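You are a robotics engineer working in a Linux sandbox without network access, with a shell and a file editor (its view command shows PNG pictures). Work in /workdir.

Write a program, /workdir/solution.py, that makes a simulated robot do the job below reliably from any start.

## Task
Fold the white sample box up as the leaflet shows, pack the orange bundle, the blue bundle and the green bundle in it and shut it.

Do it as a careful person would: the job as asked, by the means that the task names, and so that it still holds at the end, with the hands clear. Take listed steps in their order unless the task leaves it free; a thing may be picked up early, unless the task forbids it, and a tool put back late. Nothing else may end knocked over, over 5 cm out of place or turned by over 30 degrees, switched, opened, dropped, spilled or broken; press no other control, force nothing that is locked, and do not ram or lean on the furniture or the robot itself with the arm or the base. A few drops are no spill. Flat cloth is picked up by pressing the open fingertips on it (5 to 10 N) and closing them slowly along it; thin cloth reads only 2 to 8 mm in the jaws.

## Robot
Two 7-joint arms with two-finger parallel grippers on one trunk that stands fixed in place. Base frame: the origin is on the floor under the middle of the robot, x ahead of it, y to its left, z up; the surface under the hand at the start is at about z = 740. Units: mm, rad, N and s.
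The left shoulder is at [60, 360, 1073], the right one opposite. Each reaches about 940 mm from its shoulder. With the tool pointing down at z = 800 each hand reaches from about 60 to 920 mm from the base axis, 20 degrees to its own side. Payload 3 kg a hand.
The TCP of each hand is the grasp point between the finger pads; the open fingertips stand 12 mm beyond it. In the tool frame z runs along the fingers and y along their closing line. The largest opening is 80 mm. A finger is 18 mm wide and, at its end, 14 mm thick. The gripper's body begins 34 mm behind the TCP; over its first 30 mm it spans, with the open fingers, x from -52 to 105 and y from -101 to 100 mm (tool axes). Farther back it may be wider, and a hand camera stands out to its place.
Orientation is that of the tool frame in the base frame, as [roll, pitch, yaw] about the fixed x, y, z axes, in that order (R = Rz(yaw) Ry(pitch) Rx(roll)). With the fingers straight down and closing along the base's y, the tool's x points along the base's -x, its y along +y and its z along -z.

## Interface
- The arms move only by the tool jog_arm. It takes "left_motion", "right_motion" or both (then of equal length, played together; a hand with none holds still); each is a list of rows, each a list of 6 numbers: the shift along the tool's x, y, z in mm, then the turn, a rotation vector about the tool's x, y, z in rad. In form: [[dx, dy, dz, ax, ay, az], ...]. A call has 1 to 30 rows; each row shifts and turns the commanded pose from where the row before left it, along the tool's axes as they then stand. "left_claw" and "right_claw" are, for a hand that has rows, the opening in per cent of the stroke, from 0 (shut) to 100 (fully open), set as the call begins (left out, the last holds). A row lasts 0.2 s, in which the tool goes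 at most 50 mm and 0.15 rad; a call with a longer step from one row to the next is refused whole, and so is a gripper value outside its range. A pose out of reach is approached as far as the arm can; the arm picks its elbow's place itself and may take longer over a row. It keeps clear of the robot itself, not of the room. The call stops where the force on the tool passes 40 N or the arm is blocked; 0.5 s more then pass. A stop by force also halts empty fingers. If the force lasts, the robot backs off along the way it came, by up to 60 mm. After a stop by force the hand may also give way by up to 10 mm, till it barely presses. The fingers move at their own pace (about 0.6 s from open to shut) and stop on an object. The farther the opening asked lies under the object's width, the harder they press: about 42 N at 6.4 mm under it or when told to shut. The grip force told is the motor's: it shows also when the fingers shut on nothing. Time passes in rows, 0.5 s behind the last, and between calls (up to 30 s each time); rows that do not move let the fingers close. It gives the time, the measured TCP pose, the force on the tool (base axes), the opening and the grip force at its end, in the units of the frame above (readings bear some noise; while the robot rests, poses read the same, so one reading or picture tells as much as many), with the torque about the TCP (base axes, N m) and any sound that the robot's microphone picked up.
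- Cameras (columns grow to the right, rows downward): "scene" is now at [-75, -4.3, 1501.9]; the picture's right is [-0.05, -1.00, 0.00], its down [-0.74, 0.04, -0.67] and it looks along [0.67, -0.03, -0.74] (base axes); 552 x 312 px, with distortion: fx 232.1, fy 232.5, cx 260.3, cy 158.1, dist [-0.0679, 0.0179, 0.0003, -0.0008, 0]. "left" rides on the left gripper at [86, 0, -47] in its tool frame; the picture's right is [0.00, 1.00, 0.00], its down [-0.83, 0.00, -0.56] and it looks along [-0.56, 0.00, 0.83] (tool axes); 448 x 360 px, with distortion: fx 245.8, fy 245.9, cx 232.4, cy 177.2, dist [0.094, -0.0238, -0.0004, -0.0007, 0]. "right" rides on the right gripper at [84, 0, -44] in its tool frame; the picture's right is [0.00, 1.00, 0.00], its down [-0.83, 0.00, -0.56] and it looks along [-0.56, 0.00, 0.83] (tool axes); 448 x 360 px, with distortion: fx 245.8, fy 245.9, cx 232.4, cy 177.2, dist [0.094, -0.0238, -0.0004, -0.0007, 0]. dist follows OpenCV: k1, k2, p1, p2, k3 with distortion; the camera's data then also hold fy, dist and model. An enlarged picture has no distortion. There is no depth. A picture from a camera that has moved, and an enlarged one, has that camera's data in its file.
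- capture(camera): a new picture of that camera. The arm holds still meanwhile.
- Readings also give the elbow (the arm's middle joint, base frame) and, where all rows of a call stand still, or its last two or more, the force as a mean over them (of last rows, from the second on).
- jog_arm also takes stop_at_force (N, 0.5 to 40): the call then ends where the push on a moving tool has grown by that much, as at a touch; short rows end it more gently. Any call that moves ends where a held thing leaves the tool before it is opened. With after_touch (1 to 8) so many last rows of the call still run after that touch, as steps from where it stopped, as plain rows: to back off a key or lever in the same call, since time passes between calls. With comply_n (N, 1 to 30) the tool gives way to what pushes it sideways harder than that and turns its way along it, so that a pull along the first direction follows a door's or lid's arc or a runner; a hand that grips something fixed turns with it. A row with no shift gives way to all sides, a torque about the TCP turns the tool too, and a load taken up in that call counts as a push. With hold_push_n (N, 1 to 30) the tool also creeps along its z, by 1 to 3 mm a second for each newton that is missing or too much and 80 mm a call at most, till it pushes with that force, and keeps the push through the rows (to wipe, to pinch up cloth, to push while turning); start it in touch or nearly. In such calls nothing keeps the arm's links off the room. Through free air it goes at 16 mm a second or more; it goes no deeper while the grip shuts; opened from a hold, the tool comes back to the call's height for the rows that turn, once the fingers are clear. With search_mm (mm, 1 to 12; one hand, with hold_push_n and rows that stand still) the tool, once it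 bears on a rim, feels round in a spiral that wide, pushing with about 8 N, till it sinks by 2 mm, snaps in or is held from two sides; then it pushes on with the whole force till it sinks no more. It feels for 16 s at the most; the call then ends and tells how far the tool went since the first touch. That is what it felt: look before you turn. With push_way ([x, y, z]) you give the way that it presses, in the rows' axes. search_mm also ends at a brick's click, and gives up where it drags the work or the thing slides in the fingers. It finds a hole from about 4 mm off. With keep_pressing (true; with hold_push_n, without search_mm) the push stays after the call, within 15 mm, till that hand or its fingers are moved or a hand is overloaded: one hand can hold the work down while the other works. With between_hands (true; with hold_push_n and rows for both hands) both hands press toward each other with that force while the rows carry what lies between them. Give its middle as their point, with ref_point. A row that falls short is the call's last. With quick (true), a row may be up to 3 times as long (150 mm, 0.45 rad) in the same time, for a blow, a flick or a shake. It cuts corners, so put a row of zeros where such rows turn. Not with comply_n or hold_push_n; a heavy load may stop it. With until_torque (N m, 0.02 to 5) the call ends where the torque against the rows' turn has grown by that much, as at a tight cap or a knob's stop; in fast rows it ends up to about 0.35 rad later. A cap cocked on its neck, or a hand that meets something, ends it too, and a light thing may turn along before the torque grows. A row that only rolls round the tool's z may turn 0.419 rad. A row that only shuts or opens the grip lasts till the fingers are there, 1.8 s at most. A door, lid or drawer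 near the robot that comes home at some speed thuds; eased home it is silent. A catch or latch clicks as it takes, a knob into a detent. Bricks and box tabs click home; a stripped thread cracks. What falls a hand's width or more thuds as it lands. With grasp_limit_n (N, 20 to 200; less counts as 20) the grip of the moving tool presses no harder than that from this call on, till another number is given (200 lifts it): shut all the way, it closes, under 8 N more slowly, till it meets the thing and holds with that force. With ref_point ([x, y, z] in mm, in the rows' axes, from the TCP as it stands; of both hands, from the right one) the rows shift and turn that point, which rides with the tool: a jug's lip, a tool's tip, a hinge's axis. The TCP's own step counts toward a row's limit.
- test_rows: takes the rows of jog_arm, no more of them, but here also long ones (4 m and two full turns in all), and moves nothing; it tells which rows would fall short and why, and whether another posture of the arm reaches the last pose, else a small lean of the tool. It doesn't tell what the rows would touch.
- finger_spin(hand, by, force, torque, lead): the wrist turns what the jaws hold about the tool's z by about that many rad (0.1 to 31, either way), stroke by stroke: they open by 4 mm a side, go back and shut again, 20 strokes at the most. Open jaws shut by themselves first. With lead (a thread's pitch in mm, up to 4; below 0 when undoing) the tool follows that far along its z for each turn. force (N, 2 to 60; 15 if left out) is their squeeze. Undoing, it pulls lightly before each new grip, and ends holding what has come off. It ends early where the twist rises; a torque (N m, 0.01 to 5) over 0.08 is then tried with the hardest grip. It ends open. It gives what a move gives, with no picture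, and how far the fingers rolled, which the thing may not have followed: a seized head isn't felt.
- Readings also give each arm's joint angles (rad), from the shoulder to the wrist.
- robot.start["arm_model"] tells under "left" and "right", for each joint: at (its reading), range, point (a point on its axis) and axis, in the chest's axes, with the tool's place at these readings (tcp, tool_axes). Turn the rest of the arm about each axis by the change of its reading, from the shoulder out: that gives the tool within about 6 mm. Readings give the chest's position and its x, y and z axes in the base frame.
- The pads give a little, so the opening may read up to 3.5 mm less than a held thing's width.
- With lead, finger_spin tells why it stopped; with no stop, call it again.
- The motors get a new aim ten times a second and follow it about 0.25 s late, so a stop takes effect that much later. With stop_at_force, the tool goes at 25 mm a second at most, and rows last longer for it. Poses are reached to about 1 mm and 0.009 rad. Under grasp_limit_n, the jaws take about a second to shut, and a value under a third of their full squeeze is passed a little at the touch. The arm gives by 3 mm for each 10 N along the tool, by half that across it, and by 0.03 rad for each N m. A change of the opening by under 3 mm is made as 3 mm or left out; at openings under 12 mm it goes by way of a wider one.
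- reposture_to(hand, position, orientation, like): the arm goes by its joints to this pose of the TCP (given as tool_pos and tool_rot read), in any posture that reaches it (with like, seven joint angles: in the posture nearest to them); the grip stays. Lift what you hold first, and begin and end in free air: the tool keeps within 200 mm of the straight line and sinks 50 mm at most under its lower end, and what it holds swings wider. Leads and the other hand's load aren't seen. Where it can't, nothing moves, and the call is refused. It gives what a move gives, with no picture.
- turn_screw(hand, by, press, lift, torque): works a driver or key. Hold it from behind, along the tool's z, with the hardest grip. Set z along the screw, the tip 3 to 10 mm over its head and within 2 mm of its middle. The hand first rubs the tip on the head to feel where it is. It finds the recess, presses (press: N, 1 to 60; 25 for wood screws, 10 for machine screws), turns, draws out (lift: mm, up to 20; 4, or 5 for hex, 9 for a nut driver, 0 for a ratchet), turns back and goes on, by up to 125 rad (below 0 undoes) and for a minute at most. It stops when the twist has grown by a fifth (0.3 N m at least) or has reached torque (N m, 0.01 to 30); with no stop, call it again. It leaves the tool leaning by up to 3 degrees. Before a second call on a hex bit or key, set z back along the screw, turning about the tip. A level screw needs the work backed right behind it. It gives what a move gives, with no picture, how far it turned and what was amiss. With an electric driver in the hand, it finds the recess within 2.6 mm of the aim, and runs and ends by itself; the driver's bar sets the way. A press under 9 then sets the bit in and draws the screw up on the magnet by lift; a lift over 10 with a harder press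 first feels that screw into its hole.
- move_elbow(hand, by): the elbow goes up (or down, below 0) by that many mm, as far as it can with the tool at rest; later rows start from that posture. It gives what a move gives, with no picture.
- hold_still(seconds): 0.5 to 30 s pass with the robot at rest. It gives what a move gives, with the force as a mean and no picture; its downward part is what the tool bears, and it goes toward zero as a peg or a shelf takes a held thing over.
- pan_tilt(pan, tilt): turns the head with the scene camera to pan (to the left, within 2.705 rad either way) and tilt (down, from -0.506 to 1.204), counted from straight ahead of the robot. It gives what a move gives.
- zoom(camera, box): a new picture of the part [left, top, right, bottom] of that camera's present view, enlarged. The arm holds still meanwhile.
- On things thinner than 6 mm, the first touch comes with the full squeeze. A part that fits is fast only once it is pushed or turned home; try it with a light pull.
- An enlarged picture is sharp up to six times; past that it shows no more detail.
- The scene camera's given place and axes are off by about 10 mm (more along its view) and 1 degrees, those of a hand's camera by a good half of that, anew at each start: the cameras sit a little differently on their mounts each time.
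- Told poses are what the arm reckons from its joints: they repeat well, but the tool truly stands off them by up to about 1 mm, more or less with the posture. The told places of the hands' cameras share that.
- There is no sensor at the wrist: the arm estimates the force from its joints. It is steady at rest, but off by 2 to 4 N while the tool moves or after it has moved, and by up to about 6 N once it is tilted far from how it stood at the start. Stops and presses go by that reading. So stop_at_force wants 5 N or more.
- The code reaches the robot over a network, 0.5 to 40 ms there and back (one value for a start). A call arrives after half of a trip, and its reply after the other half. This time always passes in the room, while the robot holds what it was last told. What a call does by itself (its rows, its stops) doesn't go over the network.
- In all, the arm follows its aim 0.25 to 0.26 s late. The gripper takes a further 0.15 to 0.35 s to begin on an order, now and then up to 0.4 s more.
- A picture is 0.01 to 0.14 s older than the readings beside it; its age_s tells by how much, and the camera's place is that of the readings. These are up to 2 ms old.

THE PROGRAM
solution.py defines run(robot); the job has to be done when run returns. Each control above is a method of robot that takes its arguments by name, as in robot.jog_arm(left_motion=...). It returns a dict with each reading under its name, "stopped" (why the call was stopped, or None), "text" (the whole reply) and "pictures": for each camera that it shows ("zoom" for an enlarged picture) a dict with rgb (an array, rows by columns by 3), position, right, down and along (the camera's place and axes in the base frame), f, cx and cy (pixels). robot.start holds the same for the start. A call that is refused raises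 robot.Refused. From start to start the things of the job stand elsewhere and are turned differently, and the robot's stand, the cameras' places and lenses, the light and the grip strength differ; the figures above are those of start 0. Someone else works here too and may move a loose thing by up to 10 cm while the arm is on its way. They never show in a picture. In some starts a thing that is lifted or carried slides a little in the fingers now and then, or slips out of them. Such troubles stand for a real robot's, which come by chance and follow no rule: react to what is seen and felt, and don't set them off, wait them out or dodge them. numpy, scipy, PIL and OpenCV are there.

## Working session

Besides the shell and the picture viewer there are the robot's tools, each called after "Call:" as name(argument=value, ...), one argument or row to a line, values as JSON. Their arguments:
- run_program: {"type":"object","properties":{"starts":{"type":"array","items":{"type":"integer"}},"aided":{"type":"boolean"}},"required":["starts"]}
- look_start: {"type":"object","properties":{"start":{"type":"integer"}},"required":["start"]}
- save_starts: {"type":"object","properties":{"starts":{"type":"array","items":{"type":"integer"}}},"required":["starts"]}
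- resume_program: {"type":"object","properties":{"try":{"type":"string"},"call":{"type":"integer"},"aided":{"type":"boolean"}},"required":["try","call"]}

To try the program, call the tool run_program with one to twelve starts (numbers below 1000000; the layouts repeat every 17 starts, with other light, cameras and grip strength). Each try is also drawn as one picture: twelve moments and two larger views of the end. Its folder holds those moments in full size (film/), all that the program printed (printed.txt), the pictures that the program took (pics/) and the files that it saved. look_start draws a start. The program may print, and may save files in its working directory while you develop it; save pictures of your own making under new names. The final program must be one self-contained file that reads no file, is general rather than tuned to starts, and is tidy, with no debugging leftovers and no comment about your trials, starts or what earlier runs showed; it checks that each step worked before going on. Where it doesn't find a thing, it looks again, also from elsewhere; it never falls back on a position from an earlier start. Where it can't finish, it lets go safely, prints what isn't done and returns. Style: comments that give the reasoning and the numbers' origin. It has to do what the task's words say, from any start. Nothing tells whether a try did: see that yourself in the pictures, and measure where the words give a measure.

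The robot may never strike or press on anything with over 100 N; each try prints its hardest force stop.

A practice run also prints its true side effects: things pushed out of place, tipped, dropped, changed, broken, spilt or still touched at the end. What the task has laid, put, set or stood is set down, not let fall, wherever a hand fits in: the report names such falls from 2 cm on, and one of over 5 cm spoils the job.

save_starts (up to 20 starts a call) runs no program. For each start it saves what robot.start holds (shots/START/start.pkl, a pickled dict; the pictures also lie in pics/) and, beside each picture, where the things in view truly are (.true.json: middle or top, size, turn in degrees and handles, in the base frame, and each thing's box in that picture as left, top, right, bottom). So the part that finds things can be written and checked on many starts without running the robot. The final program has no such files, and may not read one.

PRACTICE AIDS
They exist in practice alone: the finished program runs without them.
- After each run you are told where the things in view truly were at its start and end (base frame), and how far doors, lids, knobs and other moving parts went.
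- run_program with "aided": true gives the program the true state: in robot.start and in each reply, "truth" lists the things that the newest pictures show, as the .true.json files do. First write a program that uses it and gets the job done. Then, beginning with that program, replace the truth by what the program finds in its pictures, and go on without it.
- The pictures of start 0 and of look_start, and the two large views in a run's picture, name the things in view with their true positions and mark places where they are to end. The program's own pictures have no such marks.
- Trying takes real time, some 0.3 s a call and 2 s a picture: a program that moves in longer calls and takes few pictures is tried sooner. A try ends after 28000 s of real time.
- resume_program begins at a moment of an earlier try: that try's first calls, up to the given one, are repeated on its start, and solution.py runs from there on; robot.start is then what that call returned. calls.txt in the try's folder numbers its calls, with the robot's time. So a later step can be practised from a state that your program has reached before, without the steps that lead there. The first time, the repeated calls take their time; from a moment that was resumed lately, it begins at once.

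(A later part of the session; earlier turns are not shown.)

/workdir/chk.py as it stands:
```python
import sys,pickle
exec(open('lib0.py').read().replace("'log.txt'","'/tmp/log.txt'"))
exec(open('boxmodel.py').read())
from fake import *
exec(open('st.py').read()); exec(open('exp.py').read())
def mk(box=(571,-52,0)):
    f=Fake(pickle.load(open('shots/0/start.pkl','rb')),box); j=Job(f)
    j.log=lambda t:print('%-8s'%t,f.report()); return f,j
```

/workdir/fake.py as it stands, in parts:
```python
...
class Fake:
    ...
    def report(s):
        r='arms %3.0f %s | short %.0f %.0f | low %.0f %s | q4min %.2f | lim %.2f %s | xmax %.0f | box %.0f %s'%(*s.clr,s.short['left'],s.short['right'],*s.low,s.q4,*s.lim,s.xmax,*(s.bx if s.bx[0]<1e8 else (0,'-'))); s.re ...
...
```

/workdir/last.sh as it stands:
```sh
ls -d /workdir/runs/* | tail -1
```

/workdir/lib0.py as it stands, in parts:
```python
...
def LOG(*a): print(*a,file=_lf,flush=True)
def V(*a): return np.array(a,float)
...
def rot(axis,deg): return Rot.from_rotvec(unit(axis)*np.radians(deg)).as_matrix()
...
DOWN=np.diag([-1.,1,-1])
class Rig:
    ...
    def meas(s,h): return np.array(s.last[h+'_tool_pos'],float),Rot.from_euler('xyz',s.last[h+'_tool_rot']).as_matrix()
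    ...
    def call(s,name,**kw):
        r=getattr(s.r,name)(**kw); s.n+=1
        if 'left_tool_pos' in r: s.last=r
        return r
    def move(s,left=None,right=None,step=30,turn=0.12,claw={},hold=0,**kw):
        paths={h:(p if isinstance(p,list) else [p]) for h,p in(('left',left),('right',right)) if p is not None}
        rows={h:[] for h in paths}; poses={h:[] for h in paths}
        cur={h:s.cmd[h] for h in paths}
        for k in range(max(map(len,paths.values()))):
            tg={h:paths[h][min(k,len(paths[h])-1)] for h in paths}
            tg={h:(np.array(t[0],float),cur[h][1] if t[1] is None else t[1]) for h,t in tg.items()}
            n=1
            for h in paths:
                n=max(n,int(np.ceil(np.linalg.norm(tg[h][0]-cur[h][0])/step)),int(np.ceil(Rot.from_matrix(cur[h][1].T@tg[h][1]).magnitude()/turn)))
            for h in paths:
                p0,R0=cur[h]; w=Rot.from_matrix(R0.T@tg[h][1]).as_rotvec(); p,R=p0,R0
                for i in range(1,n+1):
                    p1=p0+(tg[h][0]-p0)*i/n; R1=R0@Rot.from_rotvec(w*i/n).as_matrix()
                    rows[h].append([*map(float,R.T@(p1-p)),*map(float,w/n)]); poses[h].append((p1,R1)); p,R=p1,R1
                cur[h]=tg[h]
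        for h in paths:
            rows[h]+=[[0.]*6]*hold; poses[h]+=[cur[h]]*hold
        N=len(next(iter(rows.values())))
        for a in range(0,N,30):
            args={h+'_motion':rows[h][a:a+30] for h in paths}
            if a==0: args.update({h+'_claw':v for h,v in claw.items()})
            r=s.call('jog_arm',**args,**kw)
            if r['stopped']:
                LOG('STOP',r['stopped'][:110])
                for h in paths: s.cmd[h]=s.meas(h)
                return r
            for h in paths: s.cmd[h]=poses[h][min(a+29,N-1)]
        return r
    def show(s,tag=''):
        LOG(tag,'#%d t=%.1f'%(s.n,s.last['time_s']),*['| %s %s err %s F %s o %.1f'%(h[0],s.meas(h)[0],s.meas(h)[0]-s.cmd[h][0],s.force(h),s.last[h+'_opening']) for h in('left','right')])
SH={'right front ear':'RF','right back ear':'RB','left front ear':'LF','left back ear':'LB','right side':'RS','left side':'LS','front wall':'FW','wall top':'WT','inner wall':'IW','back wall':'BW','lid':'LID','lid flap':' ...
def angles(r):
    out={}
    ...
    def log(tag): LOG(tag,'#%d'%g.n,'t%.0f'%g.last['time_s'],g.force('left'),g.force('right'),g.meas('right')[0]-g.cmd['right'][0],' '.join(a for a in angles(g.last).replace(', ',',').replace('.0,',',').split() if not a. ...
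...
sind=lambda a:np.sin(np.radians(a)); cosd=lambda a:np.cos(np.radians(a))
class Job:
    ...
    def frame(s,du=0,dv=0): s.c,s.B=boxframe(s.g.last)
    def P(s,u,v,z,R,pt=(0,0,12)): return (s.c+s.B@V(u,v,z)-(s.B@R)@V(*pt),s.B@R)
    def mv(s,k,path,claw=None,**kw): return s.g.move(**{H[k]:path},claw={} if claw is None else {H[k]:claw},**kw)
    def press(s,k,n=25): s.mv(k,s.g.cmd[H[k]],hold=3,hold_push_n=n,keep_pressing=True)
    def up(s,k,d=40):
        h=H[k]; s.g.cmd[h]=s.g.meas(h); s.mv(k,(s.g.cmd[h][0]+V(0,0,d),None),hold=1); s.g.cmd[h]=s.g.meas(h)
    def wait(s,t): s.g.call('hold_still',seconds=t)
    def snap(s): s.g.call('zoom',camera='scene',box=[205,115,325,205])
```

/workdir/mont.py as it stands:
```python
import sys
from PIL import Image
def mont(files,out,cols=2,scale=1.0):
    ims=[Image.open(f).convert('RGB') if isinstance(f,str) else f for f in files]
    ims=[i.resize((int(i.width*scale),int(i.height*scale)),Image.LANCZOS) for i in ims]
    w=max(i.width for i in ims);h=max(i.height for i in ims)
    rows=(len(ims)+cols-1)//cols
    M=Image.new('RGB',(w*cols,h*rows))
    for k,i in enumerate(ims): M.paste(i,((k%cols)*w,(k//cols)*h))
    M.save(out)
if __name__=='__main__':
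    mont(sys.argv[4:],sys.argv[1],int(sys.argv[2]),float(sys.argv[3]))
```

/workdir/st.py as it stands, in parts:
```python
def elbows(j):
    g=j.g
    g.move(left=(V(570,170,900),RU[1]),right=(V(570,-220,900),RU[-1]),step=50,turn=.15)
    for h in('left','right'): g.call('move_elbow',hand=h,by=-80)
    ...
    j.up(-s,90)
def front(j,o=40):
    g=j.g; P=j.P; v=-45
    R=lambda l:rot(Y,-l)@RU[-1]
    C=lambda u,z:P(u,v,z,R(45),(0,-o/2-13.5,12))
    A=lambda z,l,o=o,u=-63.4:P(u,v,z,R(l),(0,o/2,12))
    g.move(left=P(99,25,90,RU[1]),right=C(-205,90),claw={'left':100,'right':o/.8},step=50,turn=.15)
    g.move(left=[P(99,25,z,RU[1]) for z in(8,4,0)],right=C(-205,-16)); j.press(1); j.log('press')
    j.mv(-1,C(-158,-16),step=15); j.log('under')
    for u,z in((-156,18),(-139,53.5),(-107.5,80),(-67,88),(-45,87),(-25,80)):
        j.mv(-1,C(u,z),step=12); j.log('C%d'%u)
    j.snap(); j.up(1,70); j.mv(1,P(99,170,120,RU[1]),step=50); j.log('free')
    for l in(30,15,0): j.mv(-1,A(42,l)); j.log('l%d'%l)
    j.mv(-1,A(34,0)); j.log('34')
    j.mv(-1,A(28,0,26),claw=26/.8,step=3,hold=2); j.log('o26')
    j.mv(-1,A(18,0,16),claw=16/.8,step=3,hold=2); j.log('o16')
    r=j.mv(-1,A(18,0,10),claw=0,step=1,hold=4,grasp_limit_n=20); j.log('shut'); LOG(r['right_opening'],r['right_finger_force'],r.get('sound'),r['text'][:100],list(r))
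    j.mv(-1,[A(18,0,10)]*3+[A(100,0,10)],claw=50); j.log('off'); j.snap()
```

View /workdir/v/a.png

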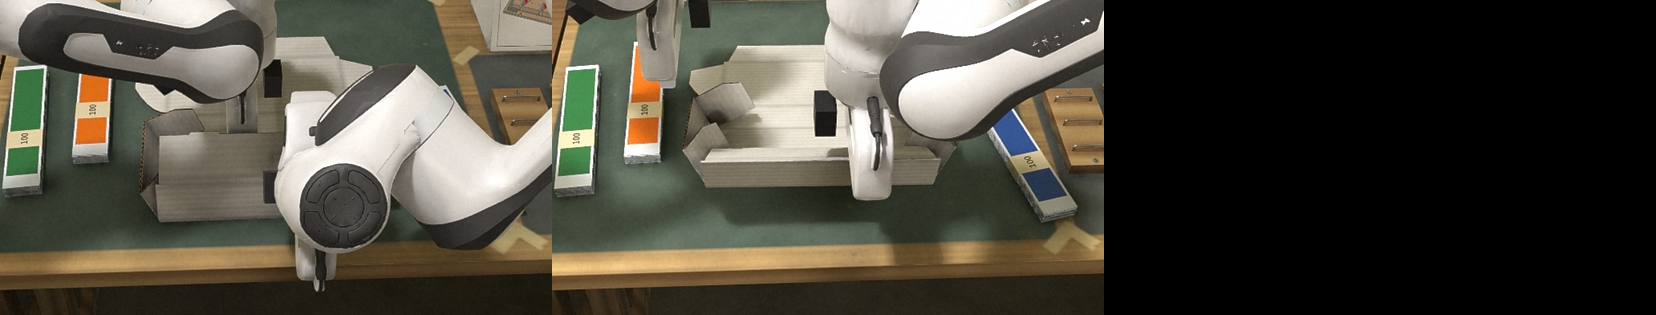

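```bash
cd /workdir
python3 - <<'EOF'
s=open('st.py').read()
s=s[:s.index('def front')]
s+='''def dirv(a): return V(-cosd(a),sind(a))
def prefold(j,v=-70):
    g=j.g; P=j.P
    R=lambda l:rot(Y,-l)@RU[-1]
    root=lambda F,W:V(-61.4,1.5)+52.9*dirv(F)+7*dirv(F+W)
    def ramp(F,b,d,o=35):
        D=F+b; l=min(45,90-D); u,z=root(F,b/2)+50.2*dirv(D)
        return P(u,v,z,R(l),(0,o/2-1.5,12-d))
    def grip(F,W,I,a=18):
        D=F+W+I; u,z=root(F,W)+a*dirv(D)
        return P(u,v,z,R(90-D))
    first=ramp(-3,0,14)
    off=lambda p,u,z:(p[0]+j.B@V(u,0,z),p[1])
    g.move(left=P(66,32,90,RU[1]),right=off(first,-45,100),claw={'left':100,'right':35/.8},step=50,turn=.15)
    g.move(left=[P(66,32,z,RU[1]) for z in(8,4,0)],right=off(first,-45,0)); j.press(1); j.log('press')
    j.mv(-1,first,step=15); j.log('under')
    j.mv(-1,[ramp(F,b,d) for F,b,d in((3,4,15),(10,12,17),(20,16,21),(30,16,26),(45,16,32),(60,16,32),(75,14,32))],step=12); j.log('F75')
    j.mv(-1,[ramp(F,b,32) for F,b in((60,8),(45,2))],step=12); j.log('F45')
    j.mv(-1,grip(42,0,0),step=5); j.mv(-1,grip(42,0,0),claw=0,hold=4); j.log('grip')
    for F,W,I in((35,6,12),(28,10,30),(22,12,50),(17,12,70),(14,12,92)):
        j.mv(-1,grip(F,W,I),step=5); j.log('I%d'%I)
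    j.wait(5); j.snap()
    j.mv(-1,[grip(22,8,75),grip(33,2,55)],step=5); j.log('relax')
    j.mv(-1,[grip(33,2,55)]*3+[grip(33,2,55,a=75)],claw=40); j.log('out')
    j.up(1,80)
def front(j,o=40,v=-30):
    g=j.g; P=j.P
    R=lambda l:rot(Y,-l)@RU[-1]
    A=lambda z,l,o=o,u=-63.4:P(u,v,z,R(l),(0,o/2,12))
    g.move(left=P(178,70,90,RU[1]),right=A(100,45,u=-165),claw={'left':70,'right':o/.8},step=50,turn=.15)
    g.move(left=[P(178,70,z,RU[1]) for z in(8,4,0)],right=A(38,45,u=-165)); j.press(1); j.log('press')
    for u,z,l in((-120,38,45),(-100,38,45),(-84,38,43),(-73,40,30),(-63.4,42,15),(-63.4,42,0),(-63.4,34,0)):
        j.mv(-1,A(z,l,u=u),step=8); j.log('u%d z%d l%d'%(u,z,l))
    j.snap()
    j.mv(-1,A(28,0,26),claw=26/.8,step=3,hold=2); j.log('o26')
    j.mv(-1,A(22,0,16),claw=16/.8,step=3,hold=2); j.log('o16')
    r=j.mv(-1,A(22,0,10),claw=0,step=1,hold=4,grasp_limit_n=30); j.log('shut'); LOG(r['right_opening'],r['right_finger_force'],[(k,r[k]) for k in r if 'sound' in k or 'hear' in k])
    j.mv(-1,[A(22,0,10)]*4,claw=60); j.log('open'); j.mv(-1,A(100,0,10)); j.up(1,80); j.log('off'); j.snap()
'''
open('st.py','w').write(s)
s=open('lib0.py').read()
s=s.replace("""        for a in range(0,N,30):
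            args=""","""        a=0
        while a<N:
            args=""").replace("""                for h in paths: s.cmd[h]=s.meas(h)
                return r
            for h in paths: s.cmd[h]=poses[h][min(a+29,N-1)]
""","""                for h in paths: s.cmd[h]=s.meas(h)
                if 'held thing' in r['stopped']:
                    k=min(a+int(r['stopped'].split('row ')[1].split()[0]),N-1)
                    return s.move(**{h:poses[h][k:] for h in paths},step=step,turn=turn,**kw)
                return r
            for h in paths: s.cmd[h]=poses[h][min(a+29,N-1)]
            a+=30
""")
s=s.replace("        if 'left_tool_pos' in r: s.last=r\n","        if 'left_tool_pos' in r: s.last=r\n        for k in r:\n            if 'sound' in k or 'hear' in k or 'micro' in k: LOG('SOUND',k,r[k])\n")
open('lib0.py','w').write(s)
EOF
cat > exp.py <<'EOF'
def run(robot):
    j=Job(robot)
    prefold(j); j.frame(); front(j)
EOF
python3 -c "
exec(open('chk.py').read())
f,j=mk(); elbows(j); f.report(); LOG=lambda *a:0
prefold(j); front(j)" | cut -c1-100; cat lib0.py st.py exp.py > solution.py; sed -n '60,64p' runs/020_start0/calls.txt
```

```text
press    arms 140 nub/body | short 0 0 | low -37 rbody | q4min 1.50 | lim 0.23 r4 | xmax 745 | box 0
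under    arms 115 nub/body | short 0 0 | low -37 rbody | q4min 1.50 | lim 0.36 r4 | xmax 745 | box 0
F75      arms  33 nub/black | short 0 0 | low -30 rbody | q4min 1.50 | lim 0.39 r4 | xmax 745 | box 
F45      arms  40 nub/black | short 0 0 | low 37 rbody | q4min 1.50 | lim 0.47 r4 | xmax 745 | box 0
grip     arms  83 nub/body | short 0 0 | low 14 rbody | q4min 1.50 | lim 0.42 r4 | xmax 745 | box 0 
I12      arms  81 nub/body | short 0 0 | low 22 rbody | q4min 1.50 | lim 0.45 r4 | xmax 745 | box 0 
I30      arms  66 nub/body | short 0 0 | low 39 rbody | q4min 1.50 | lim 0.50 r4 | xmax 745 | box 0 
I50      arms  57 nub/body | short 0 0 | low 43 lbody | q4min 1.50 | lim 0.50 l2 | xmax 745 | box 0 
I70      arms  49 nub/nub | short 0 0 | low 43 lbody | q4min 1.50 | lim 0.50 l2 | xmax 745 | box 0 -
I92      arms  24 l6/l6 | short 0 0 | low 30 rbody | q4min 1.50 | lim 0.50 l2 | xmax 745 | box 0 -
relax    arms  34 l6/l6 | short 0 0 | low 40 rbody | q4min 1.50 | lim 0.50 l2 | xmax 745 | box 0 -
out      arms  54 nub/body | short 0 0 | low 43 lbody | q4min 1.50 | lim 0.50 l2 | xmax 745 | box 0 
press    arms  52 nub/nub | short 0 0 | low 18 rbody | q4min 0.98 | lim 0.32 l2 | xmax 857 | box 0 -
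u-120 z38 l45 arms 129 bulge/body | short 0 0 | low 18 rbody | q4min 0.98 | lim 0.32 l2 | xmax 857 |
u-100 z38 l45 arms 114 bulge/body | short 0 0 | low 18 rbody | q4min 0.98 | lim 0.32 l2 | xmax 857 |
u-84 z38 l43 arms 101 bulge/body | short 0 0 | low 19 rbody | q4min 0.98 | lim 0.32 l2 | xmax 857 | 
u-73 z40 l30 arms  81 bulge/body | short 0 0 | low 32 rbody | q4min 0.98 | lim 0.32 l2 | xmax 857 | 
u-63 z42 l15 arms  51 bulge/nub | short 0 0 | low 43 lbody | q4min 0.98 | lim 0.32 l2 | xmax 857 | b
u-63 z42 l0 arms  43 bulge/nub | short 0 0 | low 43 lbody | q4min 0.98 | lim 0.32 l2 | xmax 857 | bo
u-63 z34 l0 arms  46 bulge/nub | short 0 0 | low 43 lbody | q4min 0.98 | lim 0.32 l2 | xmax 857 | bo
o26      arms  47 bulge/nub | short 0 0 | low 43 lbody | q4min 0.98 | lim 0.32 l2 | xmax 857 | box 0
o16      arms  51 bulge/nub | short 0 0 | low 43 lbody | q4min 0.98 | lim 0.32 l2 | xmax 857 | box 0
shut     arms  54 bulge/nub | short 0 0 | low 43 lbody | q4min 0.98 | lim 0.32 l2 | xmax 857 | box 0
open     arms  55 bulge/nub | short 0 0 | low 43 lbody | q4min 0.98 | lim 0.32 l2 | xmax 857 | box 0
off      arms  40 bulge/nub | short 0 0 | low 43 lbody | q4min 0.98 | lim 0.32 l2 | xmax 857 | box 0
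60 149.9 s jog_arm
61 152.6 s jog_arm
62 153.9 s jog_arm
63 156.0 s jog_arm
64 158.5 s jog_arm
```

```bash
cd /workdir && sed -i 's/def prefold(j,v=-70)/def prefold(j,v=-82)/' st.py && cat exp.py && cat lib0.py st.py exp.py > solution.py && python3 -c "import ast;ast.parse(open('solution.py').read())" && ls runs | tail -2
```

```text
def run(robot):
    j=Job(robot)
    prefold(j); j.frame(); front(j)
019_start0
020_start0
```

Call:
resume_program(
  try="020_start0",
  call=62,
  aided=true,
)

```text
start 0: the program ran to its end; ended at 214 s after 36 calls; force stops 1, the hardest at 54 N; side effects: none; picture: runs/021_start0/film.png
truly, at the start (base frame, mm): white sample box middle [571.0, -52.0, 741.0], turned -90.0 degrees; orange bundle middle [721.0, 168.0, 748.0], turned 3.0 degrees; white sample box inside top [573.0, -52.0, 743.0], turned -90.0 degrees; blue bundle middle [612.0, -315.0, 748.0], turned 14.0 degrees; green bundle middle [671.0, 251.0, 748.0], turned 5.0 degrees; black thumb nut middle [650.0, 358.0, 747.0], turned -90.0 degrees; white sample box right front ear middle [484.0, -205.0, 741.0], turned to -0.0 degrees (shut 90.0, open 0.0); black thumb nut middle [720.0, 358.0, 747.0], turned -90.0 degrees; white sample box right side middle [571.0, -205.0, 741.0], turned to 0.0 degrees (shut 90.0, open 0.0); clamp bar middle [720.0, 415.0, 744.0], turned 0.0 degrees; scrap tray middle [540.0, 460.0, 752.0], turned -90.0 degrees; black thumb nut middle [790.0, 358.0, 747.0], turned -90.0 degrees; wire staple middle [600.0, -405.0, 757.0], turned -90.0 degrees; white sample box right back ear middle [659.0, -205.0, 741.0], turned to 0.0 degrees (shut 90.0, open 0.0); white sample box front wall middle [483.0, -52.0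, 741.0], turned to -0.0 degrees (shut 90.0, open 0.0); wire staple middle [645.0, -405.0, 757.0], turned -90.0 degrees
truly, at the end (base frame, mm): white sample box middle [578.0, -54.0, 742.0], turned -90.0 degrees; orange bundle middle [721.0, 168.0, 748.0], turned 3.0 degrees; white sample box inside top [580.0, -54.0, 743.0], turned -90.0 degrees; blue bundle middle [612.0, -315.0, 748.0], turned 14.0 degrees; green bundle middle [671.0, 251.0, 748.0], turned 5.0 degrees; white sample box inner wall middle [499.0, -54.0, 806.0], turned to 70.4 degrees (shut 90.0, open 0.0); white sample box wall top middle [481.0, -54.0, 786.0], turned to 15.9 degrees (shut 90.0, open 0.0); white sample box front wall middle [499.0, -54.0, 762.0], turned to 50.3 degrees (shut 90.0, open 0.0); white sample box right front ear middle [518.0, -155.0, 772.0], turned to 86.5 degrees (shut 90.0, open 0.0); white sample box left lid wing middle [752.0, 88.0, 742.0], turned to 0.1 degrees (shut 90.0, open 0.0); white sample box lid middle [749.0, -54.0, 741.0], turned to 0.0 degrees (shut 90.0, open 0.0); white sample box left back ear middle [640.0, 48.0, 772.0], turned to 81.9 degrees (shut 90.0, open 0.0); white sample box lid flap middle [828.0, -53.0, 742.0], turned to 0.2 degrees (shut 90.0, open 0.0); white sample box right side middle [578.0, -184.0, 768.0], turned to 82.0 degrees (shut 90.0, open 0.0); white sample box back wall middle [666.0, -54.0, 742.0], turned to -0.1 degrees (shut 90.0, open 0.0); white sample box left front ear middle [517.0, 47.0, 772.0], turned to 85.4 degrees (shut 90.0, open 0.0)
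truly, parts that move: white sample box right front ear turns from 90 (shut) to 0 (open) degrees: -0 at the start, -0.9 to 148.3 on the way, 86.5 at the end; white sample box right side turns from 90 (shut) to 0 (open) degrees: 0 at the start, 0 to 86.5 on the way, 82 at the end; white sample box right back ear turns from 90 (shut) to 0 (open) degrees: 0 at the start, -0.9 to 150.3 on the way, 84.4 at the end; white sample box front wall turns from 90 (shut) to 0 (open) degrees: -0 at the start, -0 to 93.1 on the way, 50.3 at the end; white sample box left back ear turns from 90 (shut) to 0 (open) degrees: 81.9 at the start, 81.9 to 81.9 on the way, 81.9 at the end; white sample box left side turns from 90 (shut) to 0 (open) degrees: 75.3 at the start, 75.3 to 75.3 on the way, 75.3 at the end; white sample box back wall turns from 90 (shut) to 0 (open) degrees: -0 at the start, -3.6 to 0.4 on the way, -0.1 at the end; white sample box left front ear turns from 90 (shut) to 0 (open) degrees: 83.4 at the start, 83.4 to 103.8 on the way, 85.4 at the end
```

```bash
cd /workdir && cat $(sh last.sh)/log.txt | sed 's/ LW=0.1//; s/ LB=81.9//; s/ RB=84.4//'; python3 mont.py v/a.png 3 1 $(sh last.sh)/pics/*.png
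```

```text
press #3 t160 [-9.1  7.5 24.3] [1.9 0.5 2.5] [-0.8  0.5  1.3] LF=83.4 LS=75.3 RF=82.3 box=([574,-52,741.0],-90,0)
under #4 t161 [-9.1  7.4 24.6] [0.5 0.6 3. ] [-0.8  0.5  0.3] LF=83.4 LS=75.3 RF=82.3 box=([574,-52,741.0],-90,0)
F75 #5 t165 [-5.   4.3 25.3] [-3.9 -0.6 -0.8] [-1.6 -0.3  0.6] FW=72.2 IW=6.2 LF=84.0 LS=75.3 RF=83.9 RS=75.0 WT=7.9 box=([575,-53,741.0],-90,0)
F45 #6 t167 [-3.9  3.9 24.3] [1.3 0.7 0.6] [-1.3  0.5  0.2] FW=41.9 IW=2.0 LF=84.1 LS=75.3 RF=84.0 RS=75.0 WT=3.0 box=([575,-53,741.0],-90,0)
grip #8 t171 [-4.3  4.1 24.8] [1.5 1.5 1.6] [-1.4  0.5  0.5] FW=39.4 IW=0.7 LF=84.1 LS=75.3 RF=84.0 RS=75.0 WT=1.7 box=([575,-53,741.0],-90,0)
I12 #9 t172 [-4.9  4.7 25.5] [0.6 0.3 3.1] [-0.8  0.7  1.6] FW=33.8 IW=9.2 LF=84.1 LS=75.3 RF=84.0 RS=75.0 WT=8.9 box=([575,-53,741.0],-90,0)
I30 #10 t173 [-4.6  4.  24.9] [ 0.3 -0.5  4.7] [-0.3  0.7  2.1] FW=26.6 IW=24.8 LF=84.1 LS=75.3 RF=84.0 RS=75.0 WT=14.4 box=([575,-53,741.0],-90,0)
I50 #11 t174 [-5.2  4.8 25.6] [1.5 1.4 4.7] [-0.1  0.7  2.1] FW=20.2 IW=47.1 LF=84.1 LS=75.3 RF=84.0 RS=75.0 WT=14.3 box=([575,-53,741.0],-90,0)
I70 #12 t176 [-5.3  3.5 25. ] [3.  3.2 2.6] [1.1 0.9 2.4] FW=15.1 IW=67.9 LF=84.1 LS=75.3 RF=84.0 RS=75.0 WT=13.7 box=([575,-53,741.0],-90,0)
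I92 #13 t177 [-5.9  3.8 25.7] [4.7 4.5 1.8] [2.1 0.7 2.2] FW=12.0 IW=91.3 LF=84.1 LS=75.3 RF=84.0 RS=75.0 WT=12.1 box=([575,-53,741.0],-90,0)
relax #16 t184 [-5.8  3.1 24.5] [ 0.1  4.9 -3.8] [-0.2  0.8  0.3] FW=28.6 IW=57.2 LF=84.1 LS=75.3 RF=84.0 RS=75.0 WT=4.0 box=([575,-53,741.0],-90,0)
out #17 t187 [-6.2  4.1 25.2] [-1.7 -1.   0.5] [-0.5  0.1  0.1] FW=28.8 IW=52.4 LF=84.1 LS=75.3 RF=84.0 WT=3.0 box=([575,-53,741.0],-90,0)
press #21 t194 [-10.1   5.4  25.9] [ 1.7 -0.3  2.4] [-0.8  0.2  0.9] FW=28.7 IW=52.4 LF=84.1 LS=75.3 RF=84.0 WT=3.0 box=([575,-53,742.0],-90,0)
u-120 z38 l45 #22 t195 [-9.3  4.5 25.5] [-0.1  1.5  3.4] [-1.   0.   1.3] FW=38.2 IW=79.4 LF=84.1 RF=84.0 RS=75.0 WT=7.2 box=([575,-54,742.0],-90,0)
u-100 z38 l45 #23 t196 [-9.4  4.8 26. ] [-1.9  1.4  4.6] [-1.2  0.2  2.1] FW=51.3 IW=84.7 LF=84.1 RF=84.0 RS=75.0 WT=8.6 box=([575,-54,742.0],-90,0)
u-84 z38 l43 #24 t198 [-8.7  4.6 25.4] [-3.5  0.9  4.6] [-1.9  0.1  2.1] FW=64.0 IW=87.7 LF=84.1 RF=84.0 RS=75.0 WT=9.6 box=([575,-54,742.0],-90,0)
u-73 z40 l30 #25 t199 [-9.   4.7 25.8] [-1.5  0.3  8.9] [-0.7  0.3  3.7] FW=79.6 IW=87.1 LF=103.8 RF=105.0 RS=76.3 WT=9.8 box=([575,-54,742.0],-90,0)
u-63 z42 l15 #26 t200 [-9.2  5.3 26.2] [-2.9 -0.1 10.7] [-0.3  0.3  4.8] FW=93.0 IW=86.3 RF=126.4 RS=83.5 WT=9.9 box=([575,-54,742.0],-90,0)
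u-63 z42 l0 #27 t201 [-6.   3.8 24.2] [-10.1  -6.7  33.1] [-0.9  0.6 14.3] FW=93.1 IW=83.2 RF=127.3 RS=84.0 WT=13.5 box=([576,-54,741.0],-90,0)
STOP stopped in row 1 (right hand): the force on the tool passed its limit at 54 N (the readings are from after the
u-63 z34 l0 #28 t202 [1.5 0.2 2.4] [-0.8  0.8  2.9] [0. 0. 0.] FW=91.1 IW=88.9 LF=96.8 RF=96.8 RS=82.9 WT=10.7 box=([579,-54,741.0],-90,0)
o26 #30 t205 [1.  1.3 3.8] [ 3.9  1.5 28.3] [ 4.9  1.  11.8] FW=90.0 IW=112.0 LF=90.4 RF=90.4 RS=84.1 WT=24.5 box=([580,-54,741.0],-90,0)
o16 #31 t206 [0.8 1.2 3.5] [10.4  0.1 36. ] [ 7.2  1.  15.5] FW=89.5 IW=116.9 LF=89.5 RF=89.5 RS=85.3 WT=31.1 box=([580,-54,742.0],-90,0)
shut #32 t208 [-0.1  0.8  3.8] [ 9.4 -0.3 36.1] [ 6.8  1.  15.1] BW=-3.6 FW=90.2 IW=124.0 LF=89.7 LID=2.2 RF=89.7 RS=86.5 TK=0.2 WT=34.6 box=([579,-54,743.0],-90,1)
15.6 23.7 []
open #33 t211 [-1.4  0.2  4.5] [-0.8  0.7  2.7] [ 6.8  0.6 16.3] BW=-0.1 FW=86.9 IW=107.7 LF=89.2 LID=0.1 RF=89.2 RS=86.1 TK=0.2 WT=23.6 box=([579,-54,742.0],-90,0)
off #35 t214 [-0.9 -0.4  0.9] [-1.7  2.7 -1.2] [ 0.  -0.4 -1.1] BW=-0.1 FW=50.3 IW=70.4 LF=85.4 RF=86.5 RS=82.0 TK=0.2 WT=15.9 box=([578,-54,742.0],-90,0)
```

View /workdir/v/a.png

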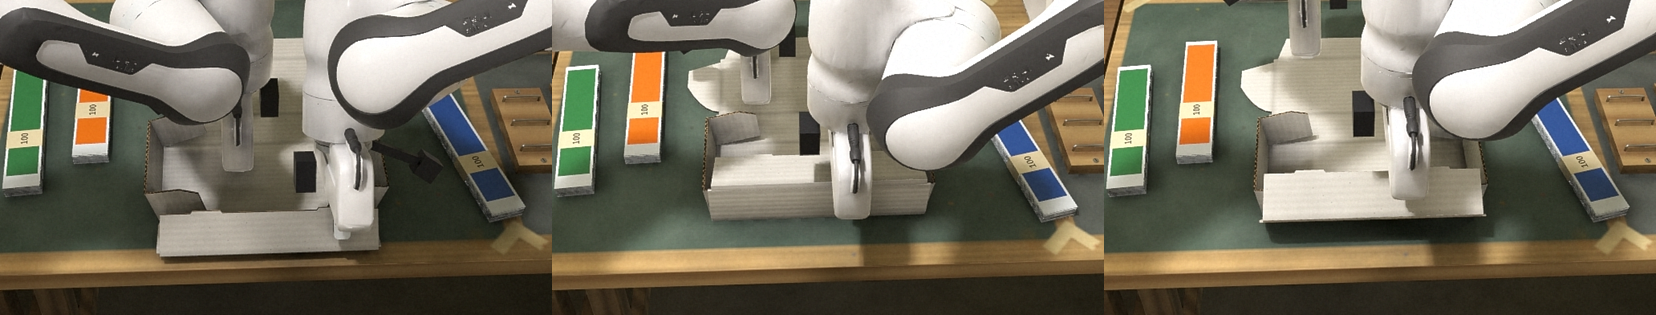

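```bash
cd /workdir
python3 - <<'EOF'
s=open('st.py').read()
s=s[:s.index('def front')]
s+='''def curl(j,o=40,v=-70):
    g=j.g; P=j.P
    R=lambda l:rot(Y,-l)@RU[-1]
    A=lambda z,l,o=o,u=-63.4:P(u,v,z,R(l),(0,o/2,12))
    C=lambda u,z:P(u,v,z,R(45),(0,-o/2-13.5,12))
    RH=rot(Z,-179.9)@DOWN
    g.move(left=[P(66,0,110,RU[1]),P(66,0,110,RH)],right=[C(-200,130),C(-200,50)],claw={'left':0,'right':o/.8},step=50,turn=.15)
    g.move(left=P(66,0,22,RH),right=C(-150,50)); j.log('over')
    for z in(14,10,7,4): j.mv(1,P(66,0,z,RH)); j.log('z%d'%z)
    j.press(1,18); j.log('press'); g.show(); j.snap()
    for u,z in((-138,64),(-108,89),(-70,97),(-52,96),(-39,91),(-25,78)):
        j.mv(-1,C(u,z),step=12); j.log('C%d'%u)
    for z,l in((38,35),(32,30),(26,30),(20,30)):
        j.mv(-1,A(z,l,u=-65),step=8); j.log('z%d l%d'%(z,l))
    j.snap(); j.up(1,70); j.mv(1,P(66,170,130,RU[1]),step=50,turn=.15); j.log('free')
    j.mv(-1,A(20,15,30),claw=30/.8,step=3,hold=1); j.log('o30')
    j.mv(-1,A(20,5,20),claw=20/.8,step=3,hold=1); j.log('o20')
    j.mv(-1,A(20,0,13),claw=13/.8,step=3,hold=2); j.log('o13')
    r=j.mv(-1,A(20,0,10),claw=0,step=1,hold=4); j.log('shut'); LOG(r['right_opening'],r['right_finger_force'])
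    j.mv(-1,[A(20,0,10)]*4,claw=60); j.log('open'); j.mv(-1,A(100,0,10)); j.log('off'); j.snap()
'''
open('st.py','w').write(s)
EOF
cat > exp.py <<'EOF'
def run(robot):
    j=Job(robot); g=j.g
    p,R=g.cmd['right']; j.mv(-1,(p-R[:,2]*45,R)); j.up(1,80); j.log('out')
    curl(j)
EOF
python3 -c "
exec(open('chk.py').read())
f,j=mk(); elbows(j); f.report(); LOG=lambda *a:0
curl(j)" | cut -c1-100; cat lib0.py st.py exp.py > solution.py
```

```text
over     arms 133 bulge/body | short 0 0 | low -8 rbody | q4min 1.41 | lim 0.17 r4 | xmax 750 | box 
z14      arms 129 bulge/body | short 0 0 | low -8 rbody | q4min 1.41 | lim 0.28 r7 | xmax 750 | box 
z10      arms 127 bulge/body | short 0 0 | low -8 rbody | q4min 1.40 | lim 0.28 r7 | xmax 750 | box 
z7       arms 125 bulge/body | short 0 0 | low -8 rbody | q4min 1.40 | lim 0.28 r7 | xmax 750 | box 
z4       arms 124 bulge/body | short 0 0 | low -8 rbody | q4min 1.40 | lim 0.28 r7 | xmax 750 | box 
press    arms 124 bulge/body | short 0 0 | low -8 rbody | q4min 1.40 | lim 0.28 r7 | xmax 750 | box 
C-138    arms 110 bulge/body | short 0 0 | low -1 rbody | q4min 1.40 | lim 0.30 r7 | xmax 750 | box 
C-108    arms  83 bulge/body | short 0 0 | low 12 rbody | q4min 1.40 | lim 0.34 r7 | xmax 750 | box 
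C-70     arms  65 bulge/body | short 0 0 | low 33 rbody | q4min 1.40 | lim 0.38 l2 | xmax 750 | box 
C-52     arms  60 bulge/body | short 0 0 | low 38 rbody | q4min 1.40 | lim 0.36 r5 | xmax 750 | box 
C-39     arms  58 bulge/nub | short 0 0 | low 33 rbody | q4min 1.40 | lim 0.33 r5 | xmax 750 | box 0
C-25     arms  53 bulge/bulge | short 0 0 | low 20 rbody | q4min 1.40 | lim 0.30 r5 | xmax 750 | box
z38 l35  arms  34 bulge/bulge | short 0 0 | low 27 rbody | q4min 1.40 | lim 0.23 r5 | xmax 750 | box
z32 l30  arms  25 bulge/bulge | short 0 0 | low 35 rbody | q4min 1.40 | lim 0.21 r5 | xmax 750 | box
z26 l30  arms  23 bulge/bulge | short 0 0 | low 29 rbody | q4min 1.40 | lim 0.21 r5 | xmax 750 | box
z20 l30  arms  20 bulge/bulge | short 0 0 | low 23 rbody | q4min 1.40 | lim 0.21 r5 | xmax 750 | box
free     arms  13 bulge/bulge | short 0 0 | low 23 rbody | q4min 1.42 | lim 0.21 r5 | xmax 750 | box
o30      arms 146 black/bulge | short 0 0 | low 30 rbody | q4min 1.86 | lim 0.17 r6 | xmax 745 | box
o20      arms 129 black/bulge | short 0 12 | low 50 rbody | q4min 1.73 | lim 0.00 r3 | xmax 745 | bo
o13      arms 160 black/bulge | short 0 59 | low 64 rbody | q4min 1.84 | lim 0.00 r3 | xmax 745 | bo
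shut     arms 159 black/bulge | short 0 59 | low 64 rbody | q4min 1.84 | lim 0.00 r3 | xmax 745 | bo
open     arms 159 black/bulge | short 0 58 | low 64 rbody | q4min 1.84 | lim 0.00 r3 | xmax 745 | bo
off      arms 164 l6/bulge | short 0 69 | low 89 rbody | q4min 1.84 | lim 0.00 r3 | xmax 745 | box 0
```

```bash
cd /workdir && ls && cat lib0.py
```

```text
boxmodel.py
chk.py
exp.py
fake.py
last.sh
lib0.py
mont.py
ortho.py
pics
runs
shots
solution.py
st.py
start0
v
import time, json
import numpy as np
from scipy.spatial.transform import Rotation as Rot
np.set_printoptions(precision=1,suppress=True,linewidth=200)
_lf=open('log.txt','w')
def LOG(*a): print(*a,file=_lf,flush=True)
def V(*a): return np.array(a,float)
def unit(v): v=np.asarray(v,float); return v/np.linalg.norm(v)
def rot(axis,deg): return Rot.from_rotvec(unit(axis)*np.radians(deg)).as_matrix()
X,Y,Z=np.eye(3)
DOWN=np.diag([-1.,1,-1])
class Rig:
    def __init__(s,robot):
        s.r=robot; s.last=robot.start; s.cmd={}; s.n=0
        for h in('left','right'): s.cmd[h]=s.meas(h)
    def meas(s,h): return np.array(s.last[h+'_tool_pos'],float),Rot.from_euler('xyz',s.last[h+'_tool_rot']).as_matrix()
    def force(s,h): return np.array(s.last[h+'_wrist_force'],float)
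    def call(s,name,**kw):
        r=getattr(s.r,name)(**kw); s.n+=1
        if 'left_tool_pos' in r: s.last=r
        for k in r:
            if 'sound' in k or 'hear' in k or 'micro' in k: LOG('SOUND',k,r[k])
        return r
    def move(s,left=None,right=None,step=30,turn=0.12,claw={},hold=0,**kw):
        paths={h:(p if isinstance(p,list) else [p]) for h,p in(('left',left),('right',right)) if p is not None}
        rows={h:[] for h in paths}; poses={h:[] for h in paths}
        cur={h:s.cmd[h] for h in paths}
        for k in range(max(map(len,paths.values()))):
            tg={h:paths[h][min(k,len(paths[h])-1)] for h in paths}
            tg={h:(np.array(t[0],float),cur[h][1] if t[1] is None else t[1]) for h,t in tg.items()}
            n=1
            for h in paths:
                n=max(n,int(np.ceil(np.linalg.norm(tg[h][0]-cur[h][0])/step)),int(np.ceil(Rot.from_matrix(cur[h][1].T@tg[h][1]).magnitude()/turn)))
            for h in paths:
                p0,R0=cur[h]; w=Rot.from_matrix(R0.T@tg[h][1]).as_rotvec(); p,R=p0,R0
                for i in range(1,n+1):
                    p1=p0+(tg[h][0]-p0)*i/n; R1=R0@Rot.from_rotvec(w*i/n).as_matrix()
                    rows[h].append([*map(float,R.T@(p1-p)),*map(float,w/n)]); poses[h].append((p1,R1)); p,R=p1,R1
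                cur[h]=tg[h]
        for h in paths:
            rows[h]+=[[0.]*6]*hold; poses[h]+=[cur[h]]*hold
        N=len(next(iter(rows.values())))
        a=0
        while a<N:
            args={h+'_motion':rows[h][a:a+30] for h in paths}
            if a==0: args.update({h+'_claw':v for h,v in claw.items()})
            r=s.call('jog_arm',**args,**kw)
            if r['stopped']:
                LOG('STOP',r['stopped'][:110])
                for h in paths: s.cmd[h]=s.meas(h)
                if 'held thing' in r['stopped']:
                    k=min(a+int(r['stopped'].split('row ')[1].split()[0]),N-1)
                    return s.move(**{h:poses[h][k:] for h in paths},step=step,turn=turn,**kw)
                return r
            for h in paths: s.cmd[h]=poses[h][min(a+29,N-1)]
            a+=30
        return r
    def show(s,tag=''):
        LOG(tag,'#%d t=%.1f'%(s.n,s.last['time_s']),*['| %s %s err %s F %s o %.1f'%(h[0],s.meas(h)[0],s.meas(h)[0]-s.cmd[h][0],s.force(h),s.last[h+'_opening']) for h in('left','right')])
SH={'right front ear':'RF','right back ear':'RB','left front ear':'LF','left back ear':'LB','right side':'RS','left side':'LS','front wall':'FW','wall top':'WT','inner wall':'IW','back wall':'BW','lid':'LID','lid flap':'TK','right lid wing':'RW','left lid wing':'LW'}
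def angles(r):
    out={}
    for t in r.get('truth') or []:
        n=t['name']
        if n=='white sample box': out['box']=(t['centre'],t['yaw'],t['tilt'])
        elif n[17:] in SH: out[SH[n[17:]]]=t['now']
    return ' '.join('%s=%s'%kv for kv in sorted(out.items()))
def boxframe(r):
    t=[t for t in r['truth'] if t['name']=='white sample box'][0]
    return V(t['centre'][0],t['centre'][1],740),rot(Z,t['yaw']+90)
def mklog(g):
    def log(tag): LOG(tag,'#%d'%g.n,'t%.0f'%g.last['time_s'],g.force('left'),g.force('right'),g.meas('right')[0]-g.cmd['right'][0],' '.join(a for a in angles(g.last).replace(', ',',').replace('.0,',',').split() if not a.endswith(('=0.0','=-0.0'))))
    return log
H={1:'left',-1:'right'}; RU={1:rot(Z,-90)@DOWN,-1:rot(Z,90)@DOWN}
sind=lambda a:np.sin(np.radians(a)); cosd=lambda a:np.cos(np.radians(a))
class Job:
    def __init__(s,robot):
        s.g=Rig(robot); s.log=mklog(s.g); s.frame()
    def frame(s,du=0,dv=0): s.c,s.B=boxframe(s.g.last)
    def P(s,u,v,z,R,pt=(0,0,12)): return (s.c+s.B@V(u,v,z)-(s.B@R)@V(*pt),s.B@R)
    def mv(s,k,path,claw=None,**kw): return s.g.move(**{H[k]:path},claw={} if claw is None else {H[k]:claw},**kw)
    def press(s,k,n=25): s.mv(k,s.g.cmd[H[k]],hold=3,hold_push_n=n,keep_pressing=True)
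    def up(s,k,d=40):
        h=H[k]; s.g.cmd[h]=s.g.meas(h); s.mv(k,(s.g.cmd[h][0]+V(0,0,d),None),hold=1); s.g.cmd[h]=s.g.meas(h)
    def wait(s,t): s.g.call('hold_still',seconds=t)
    def snap(s): s.g.call('zoom',camera='scene',box=[205,115,325,205])
```

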